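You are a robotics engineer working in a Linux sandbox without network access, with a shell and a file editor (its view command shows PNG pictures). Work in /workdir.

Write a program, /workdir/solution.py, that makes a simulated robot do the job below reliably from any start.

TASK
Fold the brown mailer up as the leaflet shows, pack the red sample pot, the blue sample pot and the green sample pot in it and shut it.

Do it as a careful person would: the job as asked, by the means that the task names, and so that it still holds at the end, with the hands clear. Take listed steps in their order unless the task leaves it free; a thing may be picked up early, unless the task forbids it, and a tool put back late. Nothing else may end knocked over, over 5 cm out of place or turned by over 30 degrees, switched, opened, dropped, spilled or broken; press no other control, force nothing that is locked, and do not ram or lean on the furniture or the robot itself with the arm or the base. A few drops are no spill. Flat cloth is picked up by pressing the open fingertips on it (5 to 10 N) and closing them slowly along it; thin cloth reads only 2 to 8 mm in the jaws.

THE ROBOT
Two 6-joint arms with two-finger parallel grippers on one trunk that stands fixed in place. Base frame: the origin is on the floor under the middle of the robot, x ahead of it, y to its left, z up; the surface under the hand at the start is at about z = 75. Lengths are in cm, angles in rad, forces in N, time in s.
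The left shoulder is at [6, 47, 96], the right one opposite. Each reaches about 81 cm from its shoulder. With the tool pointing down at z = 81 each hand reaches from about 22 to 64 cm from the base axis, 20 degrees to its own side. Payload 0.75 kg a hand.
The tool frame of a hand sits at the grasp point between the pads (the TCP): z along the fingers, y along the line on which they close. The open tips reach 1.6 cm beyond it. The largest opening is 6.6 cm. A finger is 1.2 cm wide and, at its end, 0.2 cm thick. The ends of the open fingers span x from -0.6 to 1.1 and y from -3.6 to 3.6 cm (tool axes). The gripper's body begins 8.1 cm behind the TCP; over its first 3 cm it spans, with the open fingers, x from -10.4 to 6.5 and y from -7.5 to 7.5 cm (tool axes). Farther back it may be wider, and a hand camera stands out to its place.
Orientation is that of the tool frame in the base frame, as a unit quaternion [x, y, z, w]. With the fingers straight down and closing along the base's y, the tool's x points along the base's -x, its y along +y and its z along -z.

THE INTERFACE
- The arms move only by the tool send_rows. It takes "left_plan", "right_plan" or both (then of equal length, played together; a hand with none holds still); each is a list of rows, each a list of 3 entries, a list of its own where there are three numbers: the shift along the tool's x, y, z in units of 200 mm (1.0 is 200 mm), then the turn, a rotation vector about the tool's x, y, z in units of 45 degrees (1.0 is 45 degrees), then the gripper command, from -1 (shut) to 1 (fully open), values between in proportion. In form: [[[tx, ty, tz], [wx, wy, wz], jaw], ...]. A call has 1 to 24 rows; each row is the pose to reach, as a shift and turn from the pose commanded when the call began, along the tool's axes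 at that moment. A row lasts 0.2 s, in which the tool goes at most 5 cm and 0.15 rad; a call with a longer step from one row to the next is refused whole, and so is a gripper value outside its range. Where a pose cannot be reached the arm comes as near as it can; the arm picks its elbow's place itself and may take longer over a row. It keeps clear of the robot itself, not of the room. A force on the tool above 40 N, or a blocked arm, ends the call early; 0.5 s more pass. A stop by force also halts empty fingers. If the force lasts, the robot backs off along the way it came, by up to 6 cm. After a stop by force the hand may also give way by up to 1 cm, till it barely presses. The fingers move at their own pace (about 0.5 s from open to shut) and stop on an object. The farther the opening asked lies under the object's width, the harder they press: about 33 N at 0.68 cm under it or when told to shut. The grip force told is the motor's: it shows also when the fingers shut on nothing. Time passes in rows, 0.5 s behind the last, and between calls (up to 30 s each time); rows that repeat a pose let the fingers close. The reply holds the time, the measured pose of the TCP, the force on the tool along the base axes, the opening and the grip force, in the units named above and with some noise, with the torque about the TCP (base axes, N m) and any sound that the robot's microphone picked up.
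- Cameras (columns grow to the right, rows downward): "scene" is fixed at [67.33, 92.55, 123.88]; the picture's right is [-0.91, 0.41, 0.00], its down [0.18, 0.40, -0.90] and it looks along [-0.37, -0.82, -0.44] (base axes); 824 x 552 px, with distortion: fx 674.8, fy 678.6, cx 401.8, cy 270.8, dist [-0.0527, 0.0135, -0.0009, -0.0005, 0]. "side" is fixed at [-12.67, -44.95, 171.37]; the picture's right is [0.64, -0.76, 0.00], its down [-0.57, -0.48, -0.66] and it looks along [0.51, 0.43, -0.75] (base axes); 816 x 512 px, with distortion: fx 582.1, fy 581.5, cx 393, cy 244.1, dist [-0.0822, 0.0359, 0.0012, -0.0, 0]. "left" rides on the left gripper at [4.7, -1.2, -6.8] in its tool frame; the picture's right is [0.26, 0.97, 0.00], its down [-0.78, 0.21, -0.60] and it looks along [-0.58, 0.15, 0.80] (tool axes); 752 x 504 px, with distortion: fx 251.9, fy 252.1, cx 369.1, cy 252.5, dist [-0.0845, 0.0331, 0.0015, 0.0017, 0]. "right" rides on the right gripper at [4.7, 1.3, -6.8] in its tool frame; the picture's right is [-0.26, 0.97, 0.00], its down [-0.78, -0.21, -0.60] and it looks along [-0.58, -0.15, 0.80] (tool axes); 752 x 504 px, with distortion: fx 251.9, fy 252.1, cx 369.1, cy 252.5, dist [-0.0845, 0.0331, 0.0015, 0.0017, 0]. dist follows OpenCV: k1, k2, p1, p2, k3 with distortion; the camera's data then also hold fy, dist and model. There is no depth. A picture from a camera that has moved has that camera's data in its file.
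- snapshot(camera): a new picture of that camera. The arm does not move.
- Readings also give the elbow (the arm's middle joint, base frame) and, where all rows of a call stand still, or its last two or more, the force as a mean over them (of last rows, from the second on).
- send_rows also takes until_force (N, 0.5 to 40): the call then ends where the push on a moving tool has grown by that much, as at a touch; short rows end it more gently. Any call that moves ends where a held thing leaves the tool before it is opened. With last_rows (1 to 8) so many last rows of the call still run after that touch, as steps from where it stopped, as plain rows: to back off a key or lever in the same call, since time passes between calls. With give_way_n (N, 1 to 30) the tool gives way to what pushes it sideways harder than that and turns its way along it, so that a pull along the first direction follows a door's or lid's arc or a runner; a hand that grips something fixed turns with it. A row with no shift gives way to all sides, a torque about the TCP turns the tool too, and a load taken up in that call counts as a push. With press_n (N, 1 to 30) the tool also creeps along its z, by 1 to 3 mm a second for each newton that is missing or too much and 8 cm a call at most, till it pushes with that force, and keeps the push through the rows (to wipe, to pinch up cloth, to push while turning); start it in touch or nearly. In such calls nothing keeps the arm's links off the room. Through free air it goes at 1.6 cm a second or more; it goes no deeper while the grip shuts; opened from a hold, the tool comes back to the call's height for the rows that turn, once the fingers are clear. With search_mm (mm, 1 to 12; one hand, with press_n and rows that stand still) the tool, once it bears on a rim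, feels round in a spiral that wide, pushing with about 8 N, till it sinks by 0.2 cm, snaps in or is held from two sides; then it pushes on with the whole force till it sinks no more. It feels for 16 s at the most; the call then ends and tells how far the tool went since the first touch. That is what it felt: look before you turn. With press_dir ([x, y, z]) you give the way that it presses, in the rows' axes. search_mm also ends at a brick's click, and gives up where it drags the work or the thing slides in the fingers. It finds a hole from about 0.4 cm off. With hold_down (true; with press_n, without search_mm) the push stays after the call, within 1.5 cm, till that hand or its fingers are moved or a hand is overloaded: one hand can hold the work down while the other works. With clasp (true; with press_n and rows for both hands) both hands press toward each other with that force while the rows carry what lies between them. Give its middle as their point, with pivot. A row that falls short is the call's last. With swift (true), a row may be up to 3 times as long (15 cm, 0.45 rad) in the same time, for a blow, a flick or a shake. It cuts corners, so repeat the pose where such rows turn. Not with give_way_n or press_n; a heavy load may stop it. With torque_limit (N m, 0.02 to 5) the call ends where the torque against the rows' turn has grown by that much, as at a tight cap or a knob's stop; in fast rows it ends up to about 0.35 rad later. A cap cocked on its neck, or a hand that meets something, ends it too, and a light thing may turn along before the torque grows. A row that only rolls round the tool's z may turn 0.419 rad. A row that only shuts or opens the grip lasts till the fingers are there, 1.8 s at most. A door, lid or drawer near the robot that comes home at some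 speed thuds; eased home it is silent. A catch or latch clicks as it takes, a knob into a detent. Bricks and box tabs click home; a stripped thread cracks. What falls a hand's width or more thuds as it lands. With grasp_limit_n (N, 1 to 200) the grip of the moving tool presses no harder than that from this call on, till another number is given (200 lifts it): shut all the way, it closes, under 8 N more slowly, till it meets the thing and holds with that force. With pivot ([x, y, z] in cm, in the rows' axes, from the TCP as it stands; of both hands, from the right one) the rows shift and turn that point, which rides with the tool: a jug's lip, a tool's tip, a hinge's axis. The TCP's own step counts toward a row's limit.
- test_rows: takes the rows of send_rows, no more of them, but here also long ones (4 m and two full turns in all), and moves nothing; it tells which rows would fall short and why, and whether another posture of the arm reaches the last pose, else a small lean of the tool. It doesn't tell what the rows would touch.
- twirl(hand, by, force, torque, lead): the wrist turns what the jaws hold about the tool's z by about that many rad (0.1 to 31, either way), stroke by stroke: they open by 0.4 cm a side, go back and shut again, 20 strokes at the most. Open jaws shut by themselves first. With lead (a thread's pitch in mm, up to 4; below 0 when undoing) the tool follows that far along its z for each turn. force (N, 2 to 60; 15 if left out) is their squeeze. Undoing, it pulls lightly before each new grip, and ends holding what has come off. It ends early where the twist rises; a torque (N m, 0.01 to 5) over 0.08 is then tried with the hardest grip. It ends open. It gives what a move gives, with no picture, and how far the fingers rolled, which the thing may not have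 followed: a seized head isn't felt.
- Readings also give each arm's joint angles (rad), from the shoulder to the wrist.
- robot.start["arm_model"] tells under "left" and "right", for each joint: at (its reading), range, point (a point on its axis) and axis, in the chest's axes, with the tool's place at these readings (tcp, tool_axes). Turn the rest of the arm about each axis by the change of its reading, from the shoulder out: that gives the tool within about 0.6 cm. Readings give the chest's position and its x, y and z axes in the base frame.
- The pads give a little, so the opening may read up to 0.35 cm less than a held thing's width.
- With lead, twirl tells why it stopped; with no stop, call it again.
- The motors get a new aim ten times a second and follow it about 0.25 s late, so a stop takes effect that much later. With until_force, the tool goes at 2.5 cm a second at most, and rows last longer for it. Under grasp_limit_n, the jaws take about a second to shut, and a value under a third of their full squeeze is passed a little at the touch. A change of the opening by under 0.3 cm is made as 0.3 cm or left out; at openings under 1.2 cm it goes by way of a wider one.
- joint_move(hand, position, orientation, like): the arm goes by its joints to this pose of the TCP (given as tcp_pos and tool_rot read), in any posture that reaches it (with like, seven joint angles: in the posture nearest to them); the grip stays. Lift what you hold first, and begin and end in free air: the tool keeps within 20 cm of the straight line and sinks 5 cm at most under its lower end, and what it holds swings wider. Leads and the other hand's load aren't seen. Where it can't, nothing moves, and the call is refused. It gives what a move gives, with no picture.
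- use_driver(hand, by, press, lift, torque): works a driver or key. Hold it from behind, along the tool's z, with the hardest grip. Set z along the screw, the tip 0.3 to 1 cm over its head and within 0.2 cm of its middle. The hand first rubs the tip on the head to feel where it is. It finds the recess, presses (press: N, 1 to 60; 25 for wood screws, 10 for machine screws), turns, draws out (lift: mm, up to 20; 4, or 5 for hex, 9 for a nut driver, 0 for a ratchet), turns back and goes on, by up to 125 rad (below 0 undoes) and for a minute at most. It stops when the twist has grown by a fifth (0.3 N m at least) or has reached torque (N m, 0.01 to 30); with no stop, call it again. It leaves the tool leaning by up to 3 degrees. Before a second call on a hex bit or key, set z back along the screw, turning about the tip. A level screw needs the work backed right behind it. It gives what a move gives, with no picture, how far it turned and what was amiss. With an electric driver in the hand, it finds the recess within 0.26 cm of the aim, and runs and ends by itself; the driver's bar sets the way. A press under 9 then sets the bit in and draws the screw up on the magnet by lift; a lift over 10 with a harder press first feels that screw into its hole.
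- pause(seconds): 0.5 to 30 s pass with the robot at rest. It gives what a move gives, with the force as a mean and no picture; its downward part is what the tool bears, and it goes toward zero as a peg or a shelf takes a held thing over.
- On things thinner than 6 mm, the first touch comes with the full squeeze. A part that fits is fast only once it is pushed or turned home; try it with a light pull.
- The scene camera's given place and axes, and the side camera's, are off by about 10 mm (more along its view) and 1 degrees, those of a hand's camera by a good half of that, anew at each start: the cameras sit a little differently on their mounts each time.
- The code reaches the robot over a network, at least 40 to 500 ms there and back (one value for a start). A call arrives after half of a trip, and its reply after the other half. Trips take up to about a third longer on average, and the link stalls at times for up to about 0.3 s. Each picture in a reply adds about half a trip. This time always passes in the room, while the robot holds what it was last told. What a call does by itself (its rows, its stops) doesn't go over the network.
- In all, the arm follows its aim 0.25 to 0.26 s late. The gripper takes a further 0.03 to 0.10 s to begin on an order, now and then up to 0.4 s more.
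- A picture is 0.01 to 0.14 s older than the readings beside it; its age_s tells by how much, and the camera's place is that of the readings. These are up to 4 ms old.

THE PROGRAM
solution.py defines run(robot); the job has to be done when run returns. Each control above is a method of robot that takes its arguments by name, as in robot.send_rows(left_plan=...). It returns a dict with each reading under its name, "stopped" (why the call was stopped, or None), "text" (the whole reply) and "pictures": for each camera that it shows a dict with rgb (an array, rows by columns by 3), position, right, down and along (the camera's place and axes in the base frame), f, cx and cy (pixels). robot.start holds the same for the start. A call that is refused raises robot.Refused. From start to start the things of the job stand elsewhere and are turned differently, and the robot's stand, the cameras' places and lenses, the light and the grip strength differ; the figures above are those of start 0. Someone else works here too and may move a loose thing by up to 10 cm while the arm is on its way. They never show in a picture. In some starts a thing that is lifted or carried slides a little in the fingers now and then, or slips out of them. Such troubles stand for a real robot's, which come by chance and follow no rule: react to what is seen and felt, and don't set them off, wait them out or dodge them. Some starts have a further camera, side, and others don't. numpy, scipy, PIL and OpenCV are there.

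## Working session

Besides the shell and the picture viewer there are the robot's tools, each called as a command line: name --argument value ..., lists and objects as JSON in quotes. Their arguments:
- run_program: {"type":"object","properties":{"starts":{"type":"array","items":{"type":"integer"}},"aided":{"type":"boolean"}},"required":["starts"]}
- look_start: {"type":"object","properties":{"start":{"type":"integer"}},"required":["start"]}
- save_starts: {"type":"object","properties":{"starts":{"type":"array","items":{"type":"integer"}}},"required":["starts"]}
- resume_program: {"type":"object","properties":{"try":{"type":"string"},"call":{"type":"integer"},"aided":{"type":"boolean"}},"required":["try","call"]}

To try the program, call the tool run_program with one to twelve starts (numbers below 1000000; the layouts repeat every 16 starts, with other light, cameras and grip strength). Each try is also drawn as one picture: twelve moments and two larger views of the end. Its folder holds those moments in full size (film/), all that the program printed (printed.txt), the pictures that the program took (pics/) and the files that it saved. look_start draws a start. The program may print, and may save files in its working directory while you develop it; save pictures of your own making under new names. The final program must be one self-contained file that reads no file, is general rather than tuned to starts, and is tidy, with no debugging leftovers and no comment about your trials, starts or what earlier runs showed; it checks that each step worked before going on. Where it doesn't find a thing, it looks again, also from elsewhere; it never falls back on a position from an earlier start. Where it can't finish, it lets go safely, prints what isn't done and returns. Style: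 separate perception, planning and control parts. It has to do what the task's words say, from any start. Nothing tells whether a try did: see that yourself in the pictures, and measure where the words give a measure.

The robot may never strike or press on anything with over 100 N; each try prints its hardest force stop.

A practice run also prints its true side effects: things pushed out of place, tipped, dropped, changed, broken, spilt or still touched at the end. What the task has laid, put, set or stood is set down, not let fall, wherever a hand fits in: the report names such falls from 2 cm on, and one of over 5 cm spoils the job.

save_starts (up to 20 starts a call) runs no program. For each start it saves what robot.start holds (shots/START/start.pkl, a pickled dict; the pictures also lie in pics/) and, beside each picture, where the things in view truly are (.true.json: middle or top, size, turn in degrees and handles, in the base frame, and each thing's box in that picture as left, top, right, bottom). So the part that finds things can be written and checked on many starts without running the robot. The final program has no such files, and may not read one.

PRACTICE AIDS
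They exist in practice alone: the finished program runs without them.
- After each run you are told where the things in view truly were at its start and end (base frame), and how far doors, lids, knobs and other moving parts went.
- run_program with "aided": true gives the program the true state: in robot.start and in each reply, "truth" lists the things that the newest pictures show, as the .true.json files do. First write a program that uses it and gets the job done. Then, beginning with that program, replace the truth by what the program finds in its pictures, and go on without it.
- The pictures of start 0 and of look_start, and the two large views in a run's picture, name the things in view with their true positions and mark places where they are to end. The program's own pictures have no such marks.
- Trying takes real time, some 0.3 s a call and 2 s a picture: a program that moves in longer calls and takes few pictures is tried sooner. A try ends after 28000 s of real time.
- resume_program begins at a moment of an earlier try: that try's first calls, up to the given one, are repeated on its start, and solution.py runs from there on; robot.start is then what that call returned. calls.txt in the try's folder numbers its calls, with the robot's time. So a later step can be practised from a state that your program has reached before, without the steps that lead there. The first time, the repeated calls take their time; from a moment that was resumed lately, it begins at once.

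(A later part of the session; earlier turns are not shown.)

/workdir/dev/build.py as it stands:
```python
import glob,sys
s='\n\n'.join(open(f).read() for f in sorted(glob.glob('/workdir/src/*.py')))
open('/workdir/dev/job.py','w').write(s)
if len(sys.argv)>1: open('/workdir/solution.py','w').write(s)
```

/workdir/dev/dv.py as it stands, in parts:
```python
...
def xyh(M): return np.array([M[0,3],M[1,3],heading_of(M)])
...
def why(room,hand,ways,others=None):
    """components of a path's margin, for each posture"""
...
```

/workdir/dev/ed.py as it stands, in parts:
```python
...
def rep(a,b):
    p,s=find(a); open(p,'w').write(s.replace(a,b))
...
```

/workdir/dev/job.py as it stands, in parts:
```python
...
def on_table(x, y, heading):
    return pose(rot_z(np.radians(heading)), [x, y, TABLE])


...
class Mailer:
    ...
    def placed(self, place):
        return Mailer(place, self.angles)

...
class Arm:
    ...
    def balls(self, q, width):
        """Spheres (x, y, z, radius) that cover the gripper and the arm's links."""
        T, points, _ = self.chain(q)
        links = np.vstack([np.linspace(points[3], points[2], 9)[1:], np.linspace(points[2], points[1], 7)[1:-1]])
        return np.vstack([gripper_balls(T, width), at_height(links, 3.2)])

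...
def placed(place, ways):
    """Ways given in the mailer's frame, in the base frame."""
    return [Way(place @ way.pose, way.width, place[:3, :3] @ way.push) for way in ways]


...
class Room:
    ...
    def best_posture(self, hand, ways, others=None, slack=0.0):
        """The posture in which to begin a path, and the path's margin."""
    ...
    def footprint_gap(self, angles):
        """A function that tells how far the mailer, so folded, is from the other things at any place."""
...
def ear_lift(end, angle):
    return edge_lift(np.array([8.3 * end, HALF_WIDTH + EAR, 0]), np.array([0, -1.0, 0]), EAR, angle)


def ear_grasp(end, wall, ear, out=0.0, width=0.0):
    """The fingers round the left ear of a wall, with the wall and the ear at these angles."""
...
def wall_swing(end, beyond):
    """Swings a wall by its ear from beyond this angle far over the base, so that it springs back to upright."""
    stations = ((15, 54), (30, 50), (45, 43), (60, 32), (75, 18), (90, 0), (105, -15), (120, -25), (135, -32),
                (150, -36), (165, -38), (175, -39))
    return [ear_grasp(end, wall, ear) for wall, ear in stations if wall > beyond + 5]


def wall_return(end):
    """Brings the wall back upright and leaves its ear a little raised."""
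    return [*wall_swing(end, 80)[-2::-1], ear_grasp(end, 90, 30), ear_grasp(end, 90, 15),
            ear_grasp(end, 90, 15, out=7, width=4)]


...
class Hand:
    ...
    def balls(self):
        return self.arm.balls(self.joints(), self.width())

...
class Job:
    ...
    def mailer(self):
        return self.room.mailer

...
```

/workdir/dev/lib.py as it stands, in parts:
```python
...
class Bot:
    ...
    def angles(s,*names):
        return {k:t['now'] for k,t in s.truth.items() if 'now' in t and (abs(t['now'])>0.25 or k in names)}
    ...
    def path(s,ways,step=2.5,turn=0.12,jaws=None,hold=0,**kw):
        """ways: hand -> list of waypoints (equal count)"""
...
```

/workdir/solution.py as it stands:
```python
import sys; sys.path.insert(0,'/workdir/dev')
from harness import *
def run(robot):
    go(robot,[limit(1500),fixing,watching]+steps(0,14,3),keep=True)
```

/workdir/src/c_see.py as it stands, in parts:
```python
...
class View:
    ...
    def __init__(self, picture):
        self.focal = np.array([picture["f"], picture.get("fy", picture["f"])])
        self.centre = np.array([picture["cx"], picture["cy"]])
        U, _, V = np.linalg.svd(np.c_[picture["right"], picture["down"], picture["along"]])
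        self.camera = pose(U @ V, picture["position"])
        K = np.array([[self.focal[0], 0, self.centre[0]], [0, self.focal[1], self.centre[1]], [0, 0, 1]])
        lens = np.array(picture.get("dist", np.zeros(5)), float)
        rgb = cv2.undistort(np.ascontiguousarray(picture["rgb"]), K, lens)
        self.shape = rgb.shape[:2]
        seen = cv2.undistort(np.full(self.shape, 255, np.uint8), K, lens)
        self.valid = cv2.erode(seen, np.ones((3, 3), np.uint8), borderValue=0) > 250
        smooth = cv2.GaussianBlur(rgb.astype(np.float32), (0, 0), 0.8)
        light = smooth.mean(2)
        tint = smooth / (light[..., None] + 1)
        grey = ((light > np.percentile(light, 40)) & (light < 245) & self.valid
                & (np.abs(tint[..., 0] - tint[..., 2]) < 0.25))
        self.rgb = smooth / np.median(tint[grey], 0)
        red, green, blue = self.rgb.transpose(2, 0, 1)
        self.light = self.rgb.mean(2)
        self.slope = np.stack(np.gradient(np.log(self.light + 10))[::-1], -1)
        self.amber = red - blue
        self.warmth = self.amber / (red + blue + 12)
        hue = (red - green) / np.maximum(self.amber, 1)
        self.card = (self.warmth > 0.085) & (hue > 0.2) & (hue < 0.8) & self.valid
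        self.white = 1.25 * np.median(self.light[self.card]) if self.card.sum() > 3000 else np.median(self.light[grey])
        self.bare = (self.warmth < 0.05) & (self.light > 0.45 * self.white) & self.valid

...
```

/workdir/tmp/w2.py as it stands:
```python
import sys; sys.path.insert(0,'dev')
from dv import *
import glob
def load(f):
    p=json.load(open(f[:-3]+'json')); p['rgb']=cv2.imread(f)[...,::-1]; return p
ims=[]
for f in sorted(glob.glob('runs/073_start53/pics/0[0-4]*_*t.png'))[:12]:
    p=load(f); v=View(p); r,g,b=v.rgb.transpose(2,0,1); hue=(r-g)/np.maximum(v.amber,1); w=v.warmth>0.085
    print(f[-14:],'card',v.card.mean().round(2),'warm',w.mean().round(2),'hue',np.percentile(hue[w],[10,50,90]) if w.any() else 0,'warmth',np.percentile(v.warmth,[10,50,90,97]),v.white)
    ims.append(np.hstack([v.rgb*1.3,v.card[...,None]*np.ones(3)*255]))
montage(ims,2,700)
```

```bash
cd /workdir; cat dev/ed.py; cat > tmp/e1.py <<'E'
import sys; sys.path.insert(0,'dev')
from ed import *
rep('''        grey = ((light > np.percentile(light, 40)) & (light < 245) & self.valid
                & (np.abs(tint[..., 0] - tint[..., 2]) < 0.25))
''','''        cast, dark = tint[..., 0] - tint[..., 2], self.valid & (light <= np.percentile(light[self.valid], 20))
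        grey = (light > np.percentile(light, 40)) & (light < 245) & self.valid & (np.abs(cast - np.median(cast[dark])) < 0.2)
        grey = grey if grey.sum() > 2000 else dark
''')
E
python3 tmp/e1.py; python3 dev/build.py; python3 tmp/w2.py | tail -4; for s in 54 55 59 49; do echo == $s;  grep -v "settle\|grip F\|^   TRUE\|PRESS" runs/073_start$s/log.txt | sed -n '/step1 done/,/step3 done/p' | sed -e 's/m=.*| TRUE/T/' | cut -c1-120; done
```

```text
"""tiny edit helpers for the src files"""
import glob
def find(t):
    c=[(p,open(p).read()) for p in sorted(glob.glob('/workdir/src/*.py'))]; c=[(p,s) for p,s in c if t in s]
    assert len(c)==1 and c[0][1].count(t)==1,(t,[(p,s.count(t)) for p,s in c]); return c[0]
def rep(a,b):
    p,s=find(a); open(p,'w').write(s.replace(a,b))
def span(s,head):
    i=s.index(head); i=s.rfind('\n',0,i)+1; ind=len(s[i:])-len(s[i:].lstrip(' ')); j=s.index('\n',i)+1; end=j
    while j<len(s):
        k=s.find('\n',j); k=len(s) if k<0 else k+1; l=s[j:k]
        if l.strip():
            if len(l)-len(l.lstrip(' '))<=ind: break
            end=k
        j=k
    return i,end
def fn(head,new):
    """replaces the def that starts with head"""
    p,s=find(head); i,j=span(s,head); open(p,'w').write(s[:i]+new.strip('\n')+'\n'+s[j:])
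def drop(head):
    p,s=find(head); i,j=span(s,head); open(p,'w').write(s[:i]+s[j:].lstrip('\n'))
def after(head,new):
    p,s=find(head); i,j=span(s,head); gap='\n' if new.strip('\n').startswith(' ') else '\n\n'; open(p,'w').write(s[:j]+gap+new.strip('\n')+'\n'+s[j:])
def show(*heads):
    for head in heads: p,s=find(head); i,j=span(s,head); print(s[i:j])
/032_right.png card 0.25 warm 0.25 hue [0.48 0.49 0.5 ] warmth [-0.02  0.01  0.21  0.22] 117.58755
s/037_left.png card 0.23 warm 0.25 hue [0.45 0.49 0.52] warmth [-0.04  0.    0.23  0.25] 95.384605
s/043_left.png card 0.18 warm 0.19 hue [0.47 0.5  0.52] warmth [-0.03  0.    0.22  0.23] 100.89616
s/048_left.png card 0.21 warm 0.21 hue [0.45 0.49 0.51] warmth [-0.05 -0.    0.22  0.23] 95.94653
== 54
== step1 done: call 56 t=82 cpu=1
  place [39.  23.5  0. ]
  [70] look#2 T [40.0, 22.8, 75.2] -1.0 tilt0 
  [83] look#3 T [39.8, 22.8, 75.2] -1.0 tilt0 
  [95] look#4 T [39.9, 22.7, 75.2] -1.0 tilt0 
  [108] look#5 T [40.0, 22.7, 75.2] -2.0 tilt0 
  [121] look#6 T [40.0, 22.8, 75.2] -2.0 tilt0 
  [134] look#7 T [40.0, 22.9, 75.2] -2.0 tilt0 
  [147] look#8 T [40.2, 22.7, 75.2] -2.0 tilt0 
  [160] look#9 T [40.4, 22.5, 75.2] -3.0 tilt0 
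  [172] look#10 T [40.5, 22.6, 75.2] -3.0 tilt0 
Trouble: the mailer does not slide to its place.
  !! [172] t=234 raise_wall>slide
  [177] look#12 T [40.5, 22.6, 75.2] -3.0 tilt0 
  place [39.  23.5  0. ]
  [194] look#13 T [40.0, 22.9, 75.2] -1.0 tilt0 
  [207] look#14 T [40.0, 22.8, 75.2] -2.0 tilt0 
  [219] look#15 T [39.9, 22.9, 75.2] -2.0 tilt0 
  [232] look#16 T [39.9, 22.9, 75.2] -2.0 tilt0 
  [245] look#17 T [39.9, 23.0, 75.2] -1.0 tilt0 
  [258] look#18 T [39.9, 22.6, 75.2] -1.0 tilt0 
  [271] look#19 T [39.8, 22.9, 75.2] -1.0 tilt0 
  [278] look#20 T [39.8, 22.8, 75.2] -1.0 tilt0 
  [293] look#21 T [40.0, 22.4, 75.2] -2.0 tilt0 lbe=58
  [321] look#22 T [39.5, 21.8, 75.2] -1.0 tilt0 back=87 lbe=6 rbe=-16
== step2 done: call 322 t=494 cpu=13
  place [ 45.  22. -10.]
  [341] look#23 T [45.0, 21.9, 75.1] -10.0 tilt0 back=87 lbe=6 rbe=-16
  [348] look#24 T [44.9, 21.5, 75.2] -10.0 tilt0 back=87 lbe=6 rbe=-16
  [364] look#25 T [44.9, 21.1, 75.2] -11.0 tilt0 back=87 lbe=6 lfe=59 rbe=-16
  [387] look#26 T [44.3, 20.6, 75.2] -10.0 tilt0 front=89 back=74 lbe=6 lfe=6 rbe=-16 rfe=-15
== step3 done: call 388 t=650 cpu=6
== 55
== step1 done: call 55 t=74 cpu=1
  place [33. 13. -7.]
  [68] look#2 T [40.3, 15.8, 75.2] 24.0 tilt0 
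  [81] look#3 T [39.7, 15.5, 75.2] 21.0 tilt0 
  [94] look#4 T [38.9, 14.3, 75.2] 14.0 tilt0 
  [107] look#5 T [38.6, 14.2, 75.1] 12.0 tilt0 
  [120] look#6 T [37.5, 14.0, 75.1] 9.0 tilt0 
  [132] look#7 T [36.7, 13.8, 75.1] 7.0 tilt0 
  [144] look#8 T [36.3, 13.7, 75.1] 6.0 tilt0 
  [156] look#9 T [35.9, 13.5, 75.2] 4.0 tilt0 
  [168] look#10 T [34.5, 13.5, 75.2] 1.0 tilt0 
Trouble: the mailer does not slide to its place.
  !! [168] t=237 raise_wall>slide
  [173] look#12 T [34.5, 13.5, 75.2] 1.0 tilt0 
  place [34.66 13.09  1.04]
  [186] look#13 T [34.3, 13.3, 75.2] 2.0 tilt0 
  [200] look#14 T [34.4, 13.1, 75.2] 1.0 tilt0 
  [214] look#15 T [34.7, 12.9, 75.2] 0.0 tilt0 lbe=48
  [245] look#16 T [34.4, 12.5, 75.2] 1.0 tilt0 back=89 lbe=6 rbe=-21
== step2 done: call 246 t=412 cpu=16
  place [ 45.  19. -10.]
  [267] look#17 T [44.7, 19.5, 75.1] -10.0 tilt0 back=89 lbe=6 rbe=-21
  [274] look#18 T [44.8, 19.5, 75.2] -10.0 tilt0 back=88 lbe=6 rbe=-21
  [290] look#19 T [44.5, 19.1, 75.2] -9.0 tilt0 back=88 lbe=6 lfe=57 rbe=-21
  [313] look#20 T [43.8, 18.7, 75.2] -8.0 tilt0 front=89 back=74 lbe=6 lfe=6 rbe=-20 rfe=-17
== step3 done: call 314 t=570 cpu=11
== 59
== step1 done: call 60 t=85 cpu=1
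  place [33. 13. -7.]
  [74] look#2 T [36.1, 11.9, 75.2] 2.0 tilt0 
  [87] look#3 T [36.0, 12.1, 75.2] 0.0 tilt0 
  [100] look#4 T [35.7, 12.2, 75.2] -2.0 tilt0 
  [113] look#5 T [35.3, 12.5, 75.2] -2.0 tilt0 
  [126] look#6 T [35.5, 12.4, 75.2] -2.0 tilt0 
  [139] look#7 T [35.4, 12.2, 75.2] -2.0 tilt0 
  [152] look#8 T [35.4, 12.4, 75.2] -2.0 tilt0 
  [165] look#9 T [35.4, 12.4, 75.2] -2.0 tilt0 
  [177] look#10 T [35.4, 12.4, 75.2] -3.0 tilt0 
Trouble: the mailer does not slide to its place.
  !! [177] t=249 raise_wall>slide
  [182] look#12 T [35.4, 12.4, 75.2] -3.0 tilt0 
  place [35.09 12.6  -2.09]
  [193] look#13 T [35.2, 11.9, 75.2] -2.0 tilt0 
  [208] look#14 T [35.3, 11.5, 75.2] -3.0 tilt0 lbe=48
  [235] look#15 T [34.8, 11.0, 75.1] -2.0 tilt0 back=87 lbe=6 rbe=-17
== step2 done: call 236 t=387 cpu=14
  place [ 45.  19. -10.]
  [256] look#16 T [45.5, 18.7, 75.1] -10.0 tilt0 back=89 lbe=6 rbe=-17
  [264] look#17 T [45.4, 18.5, 75.2] -10.0 tilt0 back=88 lbe=6 rbe=-17
  [281] look#18 T [45.4, 18.0, 75.2] -10.0 tilt0 back=88 lbe=6 lfe=60 rbe=-17
  [305] look#19 T [45.0, 17.6, 75.2] -9.0 tilt0 front=89 back=74 lbe=6 lfe=6 rbe=-17 rfe=-16
  [309] look#20 T [45.0, 17.6, 75.2] -9.0 tilt0 front=89 back=74 lbe=6 lfe=6 rbe=-17 rfe=-16
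== step3 done: call 310 t=565 cpu=18
== 49
== step1 done: call 58 t=100 cpu=1
  place [39.  14.5 14. ]
  [72] look#2 T [34.0, 18.6, 75.2] -16.0 tilt0 
  [85] look#3 T [36.2, 19.8, 75.1] -14.0 tilt0 
  [98] look#4 T [39.5, 20.2, 75.2] -3.0 tilt0 
  [111] look#5 T [38.4, 19.5, 75.2] 6.0 tilt0 
  [124] look#6 T [38.3, 20.0, 75.2] 12.0 tilt0 
  [137] look#7 T [39.3, 19.3, 75.2] 13.0 tilt0 
  [150] look#8 T [39.8, 15.9, 75.2] 17.0 tilt0 
  [163] look#9 T [39.2, 14.0, 75.2] 16.0 tilt0 
  [171] look#10 T [38.8, 13.3, 75.2] 17.0 tilt0 
  [186] look#11 T [38.9, 12.9, 75.2] 17.0 tilt0 lbe=47
  [216] look#12 T [38.5, 11.9, 75.2] 18.0 tilt0 back=87 lbe=6 rbe=-18
== step2 done: call 217 t=426 cpu=9
  place [ 45.  19. -10.]
  [237] look#13 T [44.5, 18.9, 75.2] -10.0 tilt0 back=86 lbe=6 rbe=-18
  [244] look#14 T [44.4, 18.6, 75.2] -10.0 tilt0 back=86 lbe=6 rbe=-18
  [261] look#15 T [44.2, 18.2, 75.2] -9.0 tilt0 back=86 lbe=6 lfe=58 rbe=-18
  [285] look#16 T [43.9, 17.5, 75.2] -9.0 tilt0 front=89 back=71 lbe=6 lfe=6 rbe=-16 rfe=-18
  [289] look#17 T [43.9, 17.5, 75.2] -9.0 tilt0 front=89 back=71 lbe=6 lfe=6 rbe=-16 rfe=-18
== step3 done: call 290 t=624 cpu=16
```

```bash
cd /workdir; awk '$1>=100 && $1<=135' runs/073_start59/trace.txt | cut -c1-170; echo; awk '$1>=107 && $1<=134' runs/073_start55/trace.txt | cut -c1-170; echo; tail -30 runs/073_start58/trace.txt | cut -c1-170;  grep -v "settle\|grip F\|^   TRUE\|PRESS" runs/073_start58/log.txt | sed -n '/step1 done/,$p' | sed -e 's/m=.*| TRUE/T/' | cut -c1-220
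```

```text
102 drag<slide l [0.1 15.9 1.3] e[-0.1 -0.0 0.0] p[0 0 0] w6.61 F0 f[1 0 2] | [35.7, 12.2] -2.0 t0 
103 touch_down<drag l [-0.2 16.0 0.2] e[0.2 -0.1 -0.2] p[0 0 0] w6.58 F0 f[-0 2 11] | [35.7, 12.2] -2.0 t0 
104 touch_down<drag l [-0.1 16.0 0.2] e[0.1 -0.1 -0.5] p[0 0 0] w6.58 F0 f[-2 3 18] | [35.7, 12.2] -2.0 t0 
105 touch_down<drag l [-0.3 16.1 0.2] e[0.3 -0.2 -0.0] p[0 0 -2] w6.61 F0 f[-0 -1 -3] | [35.6, 12.3] -2.0 t0 
106 rub<drag l [-0.1 16.0 0.2] e[0.1 -0.1 -0.1] p[0 0 0] w6.61 F0 f[-5 3 4] | [35.3, 12.5] -2.0 t0 
107 rub<drag l [-0.1 16.0 0.1] e[0.1 -0.1 0.0] p[0 0 0] w6.61 F0 f[-7 5 11] | [35.3, 12.4] -2.0 t0 
108 let_up<drag l [0.0 15.9 0.2] e[-0.1 0.0 -0.0] p[0 0 0] w6.61 F0 f[3 -1 7] | [35.3, 12.4] -2.0 t0 
109 let_up<drag l [-0.0 15.9 0.2] e[-0.1 0.0 -0.1] p[0 0 0] w6.61 F0 f[3 -0 5] | [35.3, 12.4] -2.0 t0 
110 let_up<drag l [-0.2 16.1 4.9] e[0.1 -0.2 0.2] p[0 0 0] w6.61 F0 f[-1 0 -3] | [35.3, 12.5] -2.0 t0 
112 view_from<look l [1.1 9.0 22.4] e[-0.0 0.0 -0.3] p[0 0 0] w6.61 F0 f[2 -1 -3] | [35.3, 12.5] -2.0 t0 
115 drag<slide l [-0.2 16.0 1.1] e[0.2 -0.1 0.2] p[0 0 0] w6.61 F0 f[1 -0 3] | [35.3, 12.5] -2.0 t0 
116 touch_down<drag l [-0.1 15.9 0.2] e[0.1 0.0 -0.2] p[0 0 0] w6.61 F0 f[-1 0 11] | [35.3, 12.5] -2.0 t0 
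117 touch_down<drag l [-0.0 15.8 0.2] e[0.0 0.1 -0.6] p[0 0 0] w6.58 F0 f[-5 2 22] | [35.3, 12.4] -2.0 t0 
118 touch_down<drag l [-0.0 15.8 0.2] e[0.0 0.1 -0.0] p[-0 0 -2] w6.58 F0 f[3 -3 -2] | [35.3, 12.5] -2.0 t0 
119 rub<drag l [0.1 15.9 0.2] e[-0.1 0.0 -0.0] p[0 0 0] w6.61 F0 f[-4 4 2] | [35.4, 12.5] -2.0 t0 
120 rub<drag l [0.1 15.9 0.2] e[-0.2 0.0 -0.0] p[0 0 0] w6.61 F0 f[2 0 2] | [35.4, 12.4] -2.0 t0 
121 let_up<drag l [0.2 15.8 0.2] e[-0.1 0.1 -0.0] p[0 0 0] w6.58 F0 f[-6 2 4] | [35.4, 12.4] -2.0 t0 
122 let_up<drag l [0.2 15.9 0.2] e[-0.1 0.0 -0.0] p[0 0 0] w6.58 F0 f[-7 2 5] | [35.4, 12.4] -2.0 t0 
123 let_up<drag l [0.3 15.9 5.1] e[-0.2 0.0 0.1] p[0 0 0] w6.61 F0 f[-0 1 -5] | [35.5, 12.4] -2.0 t0 
125 view_from<look l [1.0 9.0 22.4] e[0.0 -0.0 -0.3] p[0 0 0] w6.61 F0 f[1 -2 -3] | [35.5, 12.4] -2.0 t0 
128 drag<slide l [-0.1 15.9 1.2] e[0.1 -0.0 0.1] p[0 0 0] w6.61 F0 f[2 0 3] | [35.5, 12.4] -2.0 t0 
129 touch_down<drag l [-0.1 16.0 0.2] e[0.1 -0.1 -0.2] p[0 0 0] w6.61 F0 f[-5 4 17] | [35.5, 12.4] -2.0 t0 
130 touch_down<drag l [0.0 16.0 0.2] e[-0.0 -0.1 -0.5] p[0 0 0] w6.61 F0 f[-6 6 25] | [35.6, 12.4] -2.0 t0 
131 touch_down<drag l [-0.0 16.0 0.2] e[0.0 -0.1 -0.1] p[-0 0 -2] w6.61 F0 f[2 -1 1] | [35.6, 12.4] -2.0 t0 
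132 rub<drag l [0.0 15.7 0.3] e[-0.0 0.2 -0.1] p[0 0 0] w6.61 F0 f[-5 4 2] | [35.4, 12.2] -2.0 t0 
133 rub<drag l [0.1 15.8 0.3] e[-0.1 0.3 -0.1] p[0 0 0] w6.58 F0 f[2 -2 2] | [35.4, 12.2] -2.0 t0 
134 let_up<drag l [0.1 15.5 0.4] e[-0.1 0.3 -0.1] p[0 0 0] w6.61 F0 f[-3 2 0] | [35.4, 12.2] -2.0 t0 
135 let_up<drag l [0.2 15.5 0.4] e[-0.2 0.3 -0.1] p[0 0 0] w6.61 F0 f[-2 3 -0] | [35.4, 12.2] -2.0 t0 

109 drag<slide l [0.1 15.8 1.1] e[-0.1 0.1 0.2] p[0 0 0] w6.60 F0 f[1 -0 3] | [38.6, 14.2] 12.0 t0 
110 touch_down<drag l [0.1 16.0 0.3] e[-0.1 -0.1 -0.3] p[0 0 0] w6.60 F0 f[-2 -1 12] | [38.6, 14.2] 12.0 t0 
111 touch_down<drag l [-0.1 16.1 0.3] e[0.1 -0.2 -0.0] p[-0 -0 -2] w6.60 F0 f[5 -3 -3] | [38.6, 14.2] 12.0 t0 
112 rub<drag l [-0.1 16.1 0.3] e[0.1 -0.2 0.0] p[0 0 0] w6.60 F0 f[-8 7 13] | [37.4, 14.2] 9.0 t0 
113 rub<drag l [0.0 16.0 0.3] e[-0.0 -0.1 0.0] p[0 0 0] w6.60 F0 f[-6 5 7] | [37.5, 14.0] 9.0 t0 
114 rub<drag l [0.0 16.0 0.3] e[-0.0 -0.1 0.0] p[0 0 0] w6.60 F0 f[-5 4 9] | [37.5, 14.0] 9.0 t0 
115 let_up<drag l [0.0 15.9 0.3] e[-0.0 0.0 0.0] p[0 0 0] w6.60 F0 f[1 -2 9] | [37.5, 13.9] 9.0 t0 
116 let_up<drag l [0.0 15.9 0.3] e[-0.0 0.0 0.0] p[0 0 0] w6.60 F0 f[-0 -2 9] | [37.5, 13.9] 9.0 t0 
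117 let_up<drag l [0.0 16.0 5.0] e[0.0 0.0 0.3] p[0 0 0] w6.60 F0 f[-1 1 -5] | [37.5, 14.0] 9.0 t0 
119 view_from<look l [-2.0 6.3 18.0] e[-0.1 -0.0 -0.3] p[0 0 0] w6.60 F0 f[1 -1 -4] | [37.5, 14.0] 9.0 t0 
122 drag<slide l [-0.1 15.9 1.1] e[0.1 -0.0 0.2] p[0 0 0] w6.60 F0 f[1 -1 2] | [37.5, 14.0] 9.0 t0 
123 touch_down<drag l [0.0 16.0 0.3] e[-0.0 -0.1 -0.3] p[0 0 0] w6.60 F0 f[-3 2 14] | [37.5, 14.0] 9.0 t0 
124 touch_down<drag l [0.0 16.0 0.3] e[-0.0 -0.1 0.0] p[-0 -0 -2] w6.60 F0 f[3 -2 -2] | [37.5, 14.0] 9.0 t0 
125 rub<drag l [0.0 16.0 0.3] e[-0.0 -0.1 0.0] p[0 0 0] w6.60 F0 f[-5 4 4] | [36.6, 13.8] 7.0 t0 
126 rub<drag l [0.1 15.9 0.3] e[-0.1 -0.1 -0.0] p[0 0 0] w6.60 F0 f[-6 6 9] | [36.6, 13.8] 7.0 t0 
127 let_up<drag l [0.1 15.9 0.3] e[-0.0 -0.0 0.0] p[0 0 0] w6.58 F0 f[-6 4 6] | [36.7, 13.8] 7.0 t0 
128 let_up<drag l [0.1 15.9 0.3] e[0.0 -0.0 0.1] p[0 0 0] w6.60 F0 f[-6 3 8] | [36.7, 13.8] 7.0 t0 
129 let_up<drag l [0.0 15.9 5.2] e[0.0 -0.0 0.1] p[0 0 0] w6.60 F0 f[-1 -0 -4] | [36.7, 13.8] 7.0 t0 
131 view_from<look l [5.1 6.0 22.9] e[-0.1 -0.0 -0.0] p[0 0 0] w6.60 F0 f[-6 4 -2] | [36.7, 13.8] 7.0 t0 
134 drag<slide l [0.1 16.0 1.3] e[-0.1 -0.1 -0.0] p[0 0 0] w6.60 F0 f[2 -1 3] | [36.7, 13.8] 7.0 t0 

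47 shoot_blank<calibrate l [-1.2 14.4 18.9] e[-0.0 -0.1 -0.3] p[0 0 0] w6.59 F0 f[5 2 0] | [26.6, 32.2] -11.0 t0 
51 view_from<calibrate l [-3.2 13.4 35.1] e[0.4 -0.1 -0.5] p[0 0 0] w6.59 F0 f[1 -3 3] | [26.6, 32.2] -11.0 t0 
53  l [-3.2 13.4 35.1] e[0.4 -0.1 -0.5] p[0 0 0] w6.59 F0 f[1 -3 4] | [26.6, 32.2] -11.0 t0 
55 view_from<find_pots l [-3.2 13.3 35.1] e[0.4 -0.1 -0.5] p[0 0 0] w6.59 F0 f[1 -2 2] | [26.6, 32.2] -11.0 t0 
58  l [-3.2 13.4 35.0] e[0.4 -0.1 -0.4] p[0 0 0] w6.59 F0 f[1 -2 2] | [26.6, 32.2] -11.0 t0 
60 drag<slide l [0.0 15.9 1.2] e[-0.0 0.0 0.1] p[0 0 0] w6.59 F0 f[0 0 3] | [26.6, 32.2] -11.0 t0 
61 touch_down<drag l [0.1 15.9 0.3] e[-0.1 -0.0 -0.3] p[0 0 0] w6.59 F0 f[-1 0 15] | [26.6, 32.2] -11.0 t0 
62 touch_down<drag l [-0.1 15.8 0.4] e[0.1 0.1 -0.1] p[0 0 -2] w6.59 F0 f[3 -1 -6] | [26.6, 32.2] -11.0 t0 
63 rub<drag l [-4.1 15.1 0.2] e[4.1 0.8 0.0] p[0 0 0] w6.53 F0 f[1 -3 10] | [27.6, 32.2] -11.0 t0 
65 let_go<clear_hands l [-4.1 15.1 0.3] e[0.0 0.0 -0.1] p[0 0 0] w6.59 F0 f[-4 -2 5] | [27.6, 32.2] -11.0 t0 
66 let_go<clear_hands l [-4.0 15.2 0.3] e[-0.0 -0.0 -0.1] p[0 0 0] w6.59 F0 f[-3 0 -0] | [27.6, 32.3] -11.0 t0 
67 draw_back<let_go l [-3.8 15.2 6.7] e[-0.3 -0.0 -0.5] p[0 0 0] w6.59 F0 f[-0 -0 -5] | [27.6, 32.3] -11.0 t0 
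70 view_from<look l [-0.5 9.0 23.0] e[-0.0 -0.0 -0.2] p[0 0 0] w6.59 F0 f[-5 -0 0] | [27.6, 32.3] -11.0 t0 
73 view_from<find_pots l [4.1 10.0 23.0] e[-0.1 -0.1 -0.2] p[0 0 0] w6.59 F0 f[-3 -0 -1] | [27.6, 32.3] -11.0 t0 
77 drag<slide l [0.0 15.9 1.3] e[-0.0 0.0 0.0] p[0 0 0] w6.59 F0 f[2 1 4] | [27.6, 32.3] -11.0 t0 
78 touch_down<drag l [0.0 16.0 0.2] e[-0.0 -0.1 -0.2] p[0 0 0] w6.56 F0 f[-1 -2 19] | [27.6, 32.3] -11.0 t0 
79 touch_down<drag l [0.0 16.0 0.2] e[-0.0 -0.1 -0.5] p[0 0 0] w6.56 F0 f[-6 -1 32] | [27.6, 32.3] -11.0 t0 
80 touch_down<drag l [-0.1 15.9 0.3] e[0.1 -0.0 -0.1] p[-0 0 -2] w6.59 F0 f[4 -1 -4] | [27.6, 32.3] -11.0 t0 
81 rub<drag l [-3.5 15.3 0.2] e[3.5 0.6 -0.1] p[0 0 0] w6.59 F0 f[0 -0 11] | [28.3, 32.3] -10.0 t0 
83 let_go<clear_hands l [-3.3 15.4 0.3] e[-0.1 -0.1 -0.0] p[0 0 0] w6.56 F0 f[-3 -3 9] | [28.4, 32.3] -10.0 t0 
84 let_go<clear_hands l [-3.3 15.4 0.3] e[-0.2 -0.1 -0.0] p[0 0 0] w6.59 F0 f[-3 -0 6] | [28.4, 32.4] -10.0 t0 
85 draw_back<let_go l [-3.2 15.5 6.6] e[-0.2 -0.2 -0.3] p[0 0 0] w6.59 F0 f[-1 -1 -4] | [28.4, 32.4] -10.0 t0 
88 view_from<look l [-0.5 9.0 23.1] e[-0.1 0.0 -0.3] p[0 0 0] w6.59 F0 f[-3 -1 0] | [28.4, 32.4] -10.0 t0 
91 view_from<find_pots l [3.4 9.7 23.1] e[-0.2 -0.0 -0.3] p[0 0 0] w6.59 F0 f[-4 -2 -2] | [28.4, 32.4] -10.0 t0 
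95 drag<slide l [0.0 15.9 1.4] e[-0.0 0.0 -0.1] p[0 0 0] w6.59 F0 f[0 -0 3] | [28.4, 32.4] -10.0 t0 
96 touch_down<drag l [0.0 16.0 0.2] e[-0.0 -0.1 -0.2] p[0 0 0] w6.59 F0 f[-4 -1 23] | [28.4, 32.4] -10.0 t0 
97 touch_down<drag l [0.0 16.0 0.3] e[-0.0 -0.1 -0.6] p[0 0 0] w6.59 F0 f[-4 -2 10] | [28.4, 32.4] -10.0 t0 
99 let_go<clear_hands l [0.1 16.0 0.2] e[-0.1 -0.0 0.0] p[0 0 0] w6.59 F0 f[-0 -0 18] | [28.5, 32.4] -10.0 t0 
100 let_go<clear_hands l [0.1 16.0 0.2] e[-0.1 -0.0 0.0] p[0 0 0] w6.59 F0 f[1 -1 16] | [28.5, 32.4] -10.0 t0 
101 draw_back<let_go l [0.4 16.1 6.3] e[-0.4 -0.1 -0.1] p[0 0 0] w6.59 F0 f[-0 -0 -6] | [28.4, 32.4] -10.0 t0 
== step1 done: call 58 t=87 cpu=1
  place [33.  32.5 -7. ]
  [63] send_rows stopped in row 8 (left hand): the force on the tool passed its limit at 40 N (the readings are from after the stop); the commanded pose is now the measured one []
Trouble: a move was stopped: stopped in row 8 (left hand): the force on the tool passed its limit at 40 N (the readings are from after the stop); the commanded pose is now the measured one.
  !! [63] t=97 raise_wall>slide>drag>rub>play
  [71] look#3 T [27.6, 32.3, 75.2] -11.0 tilt0 
  place [33.  32.5 -7. ]
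  [81] send_rows stopped in row 7 (left hand): the force on the tool passed its limit at 40 N (the readings are from after the stop); the commanded pose is now the measured one []
Trouble: a move was stopped: stopped in row 7 (left hand): the force on the tool passed its limit at 40 N (the readings are from after the stop); the commanded pose is now the measured one.
  !! [81] t=123 raise_wall>slide>drag>rub>play
  [89] look#5 T [28.4, 32.4, 75.2] -10.0 tilt0 
  place [33.  32.5 -7. ]
  [97] send_rows stopped in row 2 (left hand): the force on the tool passed its limit at 48 N (the readings are from after the stop); the commanded pose is now the measured one []
Trouble: a move was stopped: stopped in row 2 (left hand): the force on the tool passed its limit at 48 N (the readings are from after the stop); the commanded pose is now the measured one.
  !! [97] t=146 raise_wall>slide>drag>touch_down>shift>follow>g>follow>play
FAILED <function steps.<locals>.stage.<locals>.f at 0x7fb41824a3e0> Trouble('gave up') []
```

```bash
cd /workdir; grep -v "settle\|grip F\|^   TRUE\|PRESS" runs/073_start61/log.txt | sed -n '/step1 done/,$p' | sed -e 's/m=.*| TRUE/T/' | cut -c1-160; ls runs/073_start61/*.pkl | grep -v look; cat tmp/p1.py; cat tmp/l4.py; cat dev/dry.py
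```

```text
== step1 done: call 66 t=106 cpu=2
  place [33. 13. -7.]
  [80] look#2 T [32.7, 8.3, 75.1] 23.0 tilt0 
  [94] look#3 T [35.7, 11.9, 75.2] 1.0 tilt0 
  [107] look#4 T [35.5, 12.2, 75.2] -1.0 tilt0 
  [120] look#5 T [34.5, 12.9, 75.2] -5.0 tilt0 
  [133] look#6 T [33.9, 12.9, 75.2] -7.0 tilt0 
  [140] look#7 T [33.6, 13.0, 75.2] -5.0 tilt0 
  [155] look#8 T [33.7, 12.8, 75.2] -6.0 tilt0 lbe=58
Trouble: the left arm has no room for its path.
  !! [155] t=269 raise_wall>swing_wall>reach>begin
  [164] look#10 T [33.7, 12.9, 75.2] -6.0 tilt0 lbe=58
  place [33.36 12.86 -4.98]
  [175] look#11 T [33.1, 12.7, 75.2] -4.0 tilt0 lbe=58
Trouble: the left arm has no room for its path.
  !! [175] t=301 raise_wall>swing_wall>reach>begin
  [184] look#13 T [33.1, 12.7, 75.2] -4.0 tilt0 lbe=58
  place [33. 13. -7.]
  [195] look#14 T [32.8, 12.6, 75.2] -3.0 tilt0 lbe=58
Trouble: the left arm has no room for its path.
  !! [195] t=336 raise_wall>swing_wall>reach>begin
FAILED <function steps.<locals>.stage.<locals>.f at 0x7f196d32e3e0> Trouble('gave up') []
runs/073_start61/fail.pkl
runs/073_start61/fit001.pkl
runs/073_start61/s1.pkl
runs/073_start61/s2.pkl
runs/073_start61/s3.pkl
runs/073_start61/s58.pkl
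runs/073_start61/s66.pkl
runs/073_start61/t155.pkl
runs/073_start61/t175.pkl
runs/073_start61/t195.pkl
import sys; sys.path.insert(0,'/workdir/dev')
from dv import *
class Fake:
    def __init__(s,i): s.start=start(i)
def mk(i):
    j=Job(Fake(i)); T=truth(i); j.room.mailer=Mailer(true_place(T['brown mailer']))
    P=[np.array([*T[c+' sample pot']['centre'][:2],78.9]) for c in COLOURS]; j.room.pots=dict(zip(COLOURS,P)); d=unit(P[2]-P[0])[:2]; n=d[::-1]*[1,-1]
    j.room.board=np.array([P[1][:2]+a*12.5*d+b*5*n for a,b in((1,1),(1,-1),(-1,-1),(-1,1))]); return j
if __name__=='__main__':
  for i in (0,1,2,4,6,8,10):
    j=mk(i); s=f'{i}'
    for end in (1,-1):
        t0=time.time()
        paths = [[ear_grasp(end, 0, 50, out=4.5, width=3), *wall_swing(end, 50)], [ear_lift(end, a) for a in (0, 45, 95)]]
        try:
            goal,hold=j.room.choose_place((39, 19, 0) if end > 0 else (43, 19, -10), [j.mailer.angles],j.right, strip_holds(), j.left, paths)
            s+=f' {xyh(goal)} v{hold[0].pose[1,3]} {j.room.work_margin(goal,j.right,hold,j.left,paths,0):.1f} {time.time()-t0:.0f}s'; s+=f' n{len(j.room.slide_route(goal))}'
            j.room.mailer=Mailer(goal,{'back':88})
        except Trouble as e: s+=f' {e} {time.time()-t0:.0f}s'
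    print(s)
import sys; sys.path.insert(0,'/workdir/tmp')
from p1 import *
import job
j=mk(4); R=j.room; R.cooler=pose(rot_z(np.pi/4),[46.15,52.95,95])
gap=R.footprint_gap(j.mailer.angles)
end=1
for ear in (50,62):
  paths=[[ear_grasp(end,0,ear,out=4.5,width=3),ear_grasp(end,0,ear),*wall_swing(end,0),*wall_return(end)],[ear_lift(end,a) for a in (0,45,95)]]
  res=[]
  for x in range(25,48,2):
    for y in np.arange(8,32,2):
      for h in range(-42,43,7):
        P=on_table(x,y,h); g=gap(P)
        if g<0.6: continue
        m=R.best_posture(j.left,placed(P,paths[0]),None,1.5)[1]
        if m<-1.5: continue
        m2=R.best_posture(j.left,placed(P,paths[1]),None,1.5)[1]
        hm=max(R.best_posture(j.right,placed(P,hold),None,1.5)[1] for hold in strip_holds())
        res.append((round(min(g,m,m2,hm),1),x,y,h,round(g,1),round(m,1),round(m2,1),round(hm,1)))
  print(ear,*sorted(res,reverse=True)[:12],sep='\n',flush=True)
"""kinematic dry run of the whole job: python3 dev/dry.py seed layouts..."""
import sys,traceback; sys.path.insert(0,'/workdir/tmp')
from p1 import *
import job
S={}
def caller(n=2):
    f=sys._getframe(n); out=[]
    while f and len(out)<3:
        if f.f_code.co_filename.endswith('job.py') and f.f_code.co_name not in('follow','change','shift','play','attempt'): out.append(f.f_code.co_name)
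        f=f.f_back
    return '<'.join(out)
def setq(h,q,w=None):
    h.link.reply[h.name+'_joint angles']=list(np.insert(q-h.offsets,2,0))
    if w is not None: h.link.reply[h.name+'_grip_width']=w
def audit(h,q,w):
    j=S['j']; b=h.arm.balls(q,w); R=j.room
    g={'arms':R.ball_gap(b,R.other(h).balls()),'plat':platform_gap(b),'table':(b[:,2]-b[:,3]-TABLE)[b[:,3]>1].min(),'lim':10*h.within_limits(q),'far':72-np.max(b[:,0]+b[:,3])}
    for k,v in g.items():
        if v<0.0:
            key=(k,h.name[0],caller(3)); S['bad'][key]=min(S['bad'].get(key,9),round(float(v),1))
def play(h,ways,**k):
    st=(h.q,h.loaded,h.way,h.drift); h.targets(ways); h.q,h.loaded,h.way,h.drift=st
    for i,w in enumerate(ways):
        h.aim(w)
        if i%2==0: audit(h,h.q,w.width)
    S['t']+=0.2*len(ways)+0.7
    w=ways[-1].width
    if w<0.05: w=3.7 if 'pot' in caller() else 0.5 if 'wing' in caller() else 0.2
    setq(h,h.q,w)
def jump(h,q):
    S['t']+=2.5; h.q=h.loaded=q; h.way=Way(h.arm.forward(q),h.way.width); setq(h,q)
job.Hand.play=play; job.Hand.jump=jump
def wait(l,s): S['t']+=s
job.Link.wait=wait
job.Hand.touch_down=lambda h,d,f: h.shift(-UP*d,push=-UP*f)
job.Job.view=lambda j,h: None
job.Job.spot_pot=lambda j,v,c,n,h: True
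job.Job.mailer_stays=lambda j,h: True
job.find_board=lambda v,p: S['board']
def recog(view,guesses,hinges,freedom):
    m=guesses[0]; c=S['rng']; k=S.pop('err',0.3)
    a=m.angles|{n:m.angles[n]+c.normal()*2 for n in hinges if 'ear' in n or 'outer' in n or 'inner' in n}
    p=nudged(m.place,np.r_[c.normal(size=2)*k,0,0,0,c.normal()*0.04*k])
    return Fit(Mailer(p,a),[],1,200,{})
job.recognise=recog
def calibrate(j):
    for h in j.hands.values(): j.park(h)
    for h in (j.right,j.left):
        options=j.room.viewpoints(h,j.mailer.points()[::20],(-150,50) if h is j.left else (0,130),(0,50),(26,34),80)
        for q in telling_postures(h,[q for _,q in options],j.mailer.point(4,0,0),5): j.travel(h,q)
        j.park(h)
    for h in j.hands.values(): h.calibrate(np.radians(S['rng'].normal(size=6)*[1.2,0.7,0.7,3,1.5,3]))
    j.room.pots,j.room.board={},None
    j.room.cooler=S['cooler']
    j.view_from(j.left,at_height(66 * np.transpose(cos_sin(np.arange(30, 61, 3))), TAPS_HEIGHT),(-15, 35), (50, 70), (28, 34))
job.Job.calibrate=calibrate
_fp=job.Job.find_pots
def fp(j):
    if not j.room.pots: j.room.pots=dict(S['pots'])
    _fp(j)
job.Job.find_pots=fp
_drag=job.Job.drag
def drag(j,g):
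    p=j.mailer.place; _drag(j,g); S['err']=0.04*apart(p,j.mailer.place)[0]+0.1; S['n']+='d'
job.Job.drag=drag
_tow=job.Job.tow
def tow(j,g): _tow(j,g); S['n']+='t'; S['err']=0.2
job.Job.tow=tow
_roll=job.Job.roll_strip
def roll(j,s): _roll(j,s); j.link.clicks+=2*(S['rng'].uniform()<0.5)
job.Job.roll_strip=roll
_press=job.Job.press_strip
def press(j,s): j.link.clicks+=2; _press(j,s)
job.Job.press_strip=press
_begin=job.Job.begin
def begin(j,h,*paths):
    try: return _begin(j,h,*paths)
    except Trouble as e:
        if os.environ.get('WHY') and 'no room' in str(e):
            print('WHY',caller(),xyh(j.mailer.place))
            for p in paths: why(j.room,h,p,j.room.other(h).balls()); print('   -')
        raise
job.Job.begin=begin
def dry(i,seed):
    j=mk(i); j.link.reply=dict(j.link.reply); S.update(j=j,cooler=pose(rot_z(np.pi/4),[46.15,52.95,95]) if i==4 else None,bad={},t=0,n='',rng=np.random.default_rng(seed*100+i),pots=dict(j.room.pots),board=j.room.board); j.room.pots={}; j.room.board=None
    out=[]; t0=time.process_time()
    for k,(name,step) in enumerate(j.steps()):
        for count in range(int(os.environ.get('TRIES',3))):
            try:
                if count and j.room.board is not None: j.look(j.left); j.find_pots()
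                step(); break
            except Trouble as e:
                tb=traceback.extract_tb(e.__traceback__); out.append(f'  s{k} {e} '+'>'.join(t.name for t in tb[1:-1])+f' at {xyh(j.mailer.place).round(0)}')
                pickle.dump(j,open(f'/workdir/tmp/dry{i}.pkl','wb')) if len(out)==1 else None
                j.clear_hands()
        else: out.append('  GAVE UP'); break
    print(i,f"t={S['t']:.0f} cpu={time.process_time()-t0:.0f}",S['n'],' '.join(f'{k[0]}/{k[1]}/{k[2]}:{v}' for k,v in S['bad'].items()),*('\n'+o for o in out),flush=True)
if __name__=='__main__':
    for i in map(int,sys.argv[2:]): dry(i,int(sys.argv[1]))
```

```bash
cd /workdir; cat > tmp/a1.py <<'E'
import sys; sys.path.insert(0,'/workdir/dev')
from dv import *
import job
sys.modules['__main__'].__dict__.update({k:v for k,v in job.__dict__.items() if not k.startswith('__')})
j,n,T=pickle.load(open('runs/073_start61/t155.pkl','rb'))
R=j.room; P=j.mailer.place; print(xyh(P),j.mailer.angles['left back ear'],R.board,R.cooler)
for ear in (45,50,54,58,62):
    path=[ear_grasp(1,0,ear,out=5,width=3),ear_grasp(1,0,ear),*wall_swing(1,0),*wall_return(1)]
    print(ear); why(R,j.left,placed(P,path),j.right.balls())
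end=1
paths=[[ear_grasp(end,0,50,out=4.5,width=3),ear_grasp(end,0,50),*wall_swing(end,0),*wall_return(end)],[ear_lift(end,a) for a in (0,45,95)]]
gap=R.footprint_gap({})
for h in (-14,-7,0,7,14):
  print('h',h)
  for y in (10,13,16,19,22):
    print(y,' '.join('%4.1f/%4.1f'%(max(-9,gap(on_table(x,y,h))),max(-9,R.best_posture(j.left,placed(on_table(x,y,h),paths[0]),None,1.5)[1])) for x in range(31,46,2)))
E
python3 tmp/a1.py
```

```text
[33.   12.77 -5.21] 57.34015133036526 [[ 17.18 -17.03]
 [ 24.02 -40.2 ]
 [ 33.36 -37.44]
 [ 26.52 -14.28]] None
45
   left [ 0.2  0.8  1.4  0.7  1.5 -0.4] lim/sing/fixed/far/other [ 2.2  4.6  1.6  6.1 25.5] breaks at 15: [ 0.19  0.64  1.99  1.24  1.04 -3.  ] -> [array([ 0.2 ,  0.61,  2.02,  1.23,  0.99, -3.13]), array([ 0.2 ,  0.61,  2.02, -1.91, -0.99,  
   left [ 0.2  0.8  1.4 -2.4 -1.5  2.7] lim/sing/fixed/far/other [ 3.3  4.5  1.2  6.1 25.5] 
50
   left [ 0.2  0.8  1.4  0.7  1.5 -0.3] lim/sing/fixed/far/other [ 2.2  4.6  1.6  6.2 25.5] breaks at 15: [ 0.19  0.64  1.99  1.24  1.04 -3.  ] -> [array([ 0.2 ,  0.61,  2.02,  1.23,  0.99, -3.13]), array([ 0.2 ,  0.61,  2.02, -1.91, -0.99,  
   left [ 0.2  0.8  1.4 -2.5 -1.5  2.8] lim/sing/fixed/far/other [ 2.   4.5  1.2  6.2 25.5] 
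54
   left [ 0.2  0.8  1.4  0.6  1.5 -0.2] lim/sing/fixed/far/other [ 2.2  4.6  1.6  6.3 25.5] breaks at 15: [ 0.19  0.64  1.99  1.24  1.04 -3.  ] -> [array([ 0.2 ,  0.61,  2.02,  1.23,  0.99, -3.13]), array([ 0.2 ,  0.61,  2.02, -1.91, -0.99,  
   left [ 0.2  0.8  1.4 -2.5 -1.5  2.9] lim/sing/fixed/far/other [ 0.9  4.5  1.2  6.3 25.5] 
58
   left [ 0.3  0.8  1.4  0.6  1.5 -0.2] lim/sing/fixed/far/other [ 2.2  4.6  1.6  6.4 25.5] breaks at 14: [ 0.19  0.64  1.99  1.24  1.04 -3.  ] -> [array([ 0.2 ,  0.61,  2.02,  1.23,  0.99, -3.13]), array([ 0.2 ,  0.61,  2.02, -1.91, -0.99,  
   left [ 0.3  0.8  1.4 -2.6 -1.5  3. ] lim/sing/fixed/far/other [99. 99. 99. 99. 99.] breaks at 0: [ 0.27  0.77  1.38 -2.56 -1.5   2.97] -> [array([ 0.27,  0.77,  1.38,  0.58,  1.5 , -0.17]), array([ 0.27,  0.77,  1.38, -2.56, -1.5 ,  2
62
   left [ 0.3  0.8  1.4  0.5  1.5 -0.1] lim/sing/fixed/far/other [ 2.2  4.6  1.6  6.5 25.4] breaks at 15: [ 0.19  0.64  1.99  1.24  1.04 -3.  ] -> [array([ 0.2 ,  0.61,  2.02,  1.23,  0.99, -3.13]), array([ 0.2 ,  0.61,  2.02, -1.91, -0.99,  
   left [ 0.3  0.8  1.4 -2.6 -1.5  3. ] lim/sing/fixed/far/other [99. 99. 99. 99. 99.] breaks at 0: [ 0.3   0.77  1.37 -2.61 -1.5   3.05] -> [array([ 0.3 ,  0.77,  1.37,  0.53,  1.5 , -0.09]), array([ 0.3 ,  0.77,  1.37, -2.61, -1.5 ,  3
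h -14
10  2.3/ 1.3  2.8/ 0.9  3.2/-9.0  3.7/-9.0  2.2/-9.0  0.2/-9.0 -1.8/-9.0 -3.8/-9.0
13  4.7/ 1.3  6.7/ 1.3  6.2/ 0.9  4.2/-9.0  2.2/-9.0  0.2/-9.0 -1.8/-9.0 -3.8/-9.0
16  4.7/ 1.3  6.7/ 1.3  6.2/ 0.8  4.2/-9.0  2.2/-9.0  0.2/-9.0 -1.8/-9.0 -3.8/-9.0
19  4.7/ 1.3  6.7/ 1.3  6.2/ 0.7  4.2/-9.0  2.2/-9.0  0.2/-9.0 -1.8/-9.0 -3.8/-9.0
22  4.7/ 1.3  6.7/ 1.3  6.2/ 0.6  4.2/-9.0  2.2/-9.0  0.2/-9.0 -1.8/-9.0 -3.8/-9.0
h -7
10  2.3/ 0.3  2.5/ 1.1  2.8/ 0.6  3.7/-9.0  2.4/-9.0  0.4/-9.0 -1.6/-9.0 -3.6/-9.0
13  5.2/ 0.3  5.5/ 1.3  6.4/ 1.3  4.4/ 0.8  2.4/-9.0  0.4/-9.0 -1.6/-9.0 -3.6/-9.0
16  5.8/ 0.3  7.8/ 1.3  6.4/ 1.3  4.4/ 1.3  2.4/-0.3  0.4/-9.0 -1.6/-9.0 -3.6/-9.0
19  5.8/ 0.3  7.8/ 1.3  6.4/ 1.3  4.4/ 1.3  2.4/-0.3  0.4/-9.0 -1.6/-9.0 -3.6/-9.0
22  5.8/ 0.3  7.8/ 1.3  6.4/ 1.3  4.4/ 1.3  2.4/-0.3  0.4/-9.0 -1.6/-9.0 -3.6/-9.0
h 0
10  1.9/-2.1  2.3/-0.1  3.7/ 0.9  4.8/ 0.3  2.8/-9.0  0.8/-9.0 -1.2/-9.0 -3.2/-9.0
13  4.9/-2.1  5.1/-0.1  6.8/ 1.3  4.8/ 1.1  2.8/ 0.5  0.8/-9.0 -1.2/-9.0 -3.2/-9.0
16  6.8/-2.1  8.8/-0.1  6.8/ 1.3  4.8/ 1.3  2.8/ 1.2  0.8/-0.0 -1.2/-9.0 -3.2/-9.0
19  6.8/-2.1  8.8/-0.1  6.8/ 1.3  4.8/ 1.3  2.8/ 1.3  0.8/-0.0 -1.2/-2.0 -3.2/-9.0
22  6.8/-2.1  8.8/-0.1  6.8/ 1.3  4.8/ 1.3  2.8/ 1.3  0.8/-0.0 -1.2/-2.0 -3.2/-9.0
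h 7
10  2.4/-4.0  4.1/-2.3  6.4/-0.3  4.4/ 0.7  2.4/-9.0  0.4/-9.0 -1.6/-9.0 -3.6/-9.0
13  4.9/-4.0  7.9/-2.3  6.4/-0.3  4.4/ 1.3  2.4/ 0.8  0.4/-9.0 -1.6/-9.0 -3.6/-9.0
16  5.9/-9.0  7.9/-2.3  6.4/-0.3  4.4/ 1.3  2.4/ 1.3  0.4/ 0.8 -1.6/-9.0 -3.6/-9.0
19  5.9/-9.0  7.9/-2.3  6.4/-0.3  4.4/ 1.3  2.4/ 1.3  0.4/ 1.3 -1.6/ 0.1 -3.6/-9.0
22  5.9/-9.0  7.9/-9.0  6.4/-0.3  4.4/ 1.3  2.4/ 1.3  0.4/ 1.3 -1.6/ 0.1 -3.6/-1.9
h 14
10  4.7/-9.0  6.7/-9.0  6.2/-2.3  4.2/-0.3  2.2/ 0.5  0.2/-9.0 -1.8/-9.0 -3.8/-9.0
13  4.7/-9.0  6.7/-9.0  6.2/-2.3  4.2/-0.3  2.2/ 1.2  0.2/ 0.6 -1.8/-9.0 -3.8/-9.0
16  4.7/-9.0  6.7/-9.0  6.2/-2.3  4.2/-0.3  2.2/ 1.3  0.2/ 1.2 -1.8/ 0.5 -3.8/-9.0
19  4.7/-9.0  6.7/-9.0  6.2/-9.0  4.2/-0.3  2.2/ 1.3  0.2/ 1.3 -1.8/ 1.1 -3.8/ 0.4
22  4.7/-9.0  6.7/-9.0  6.2/-9.0  4.2/-0.3  2.2/ 1.3  0.2/ 1.3 -1.8/ 1.3 -3.8/ 0.5
```

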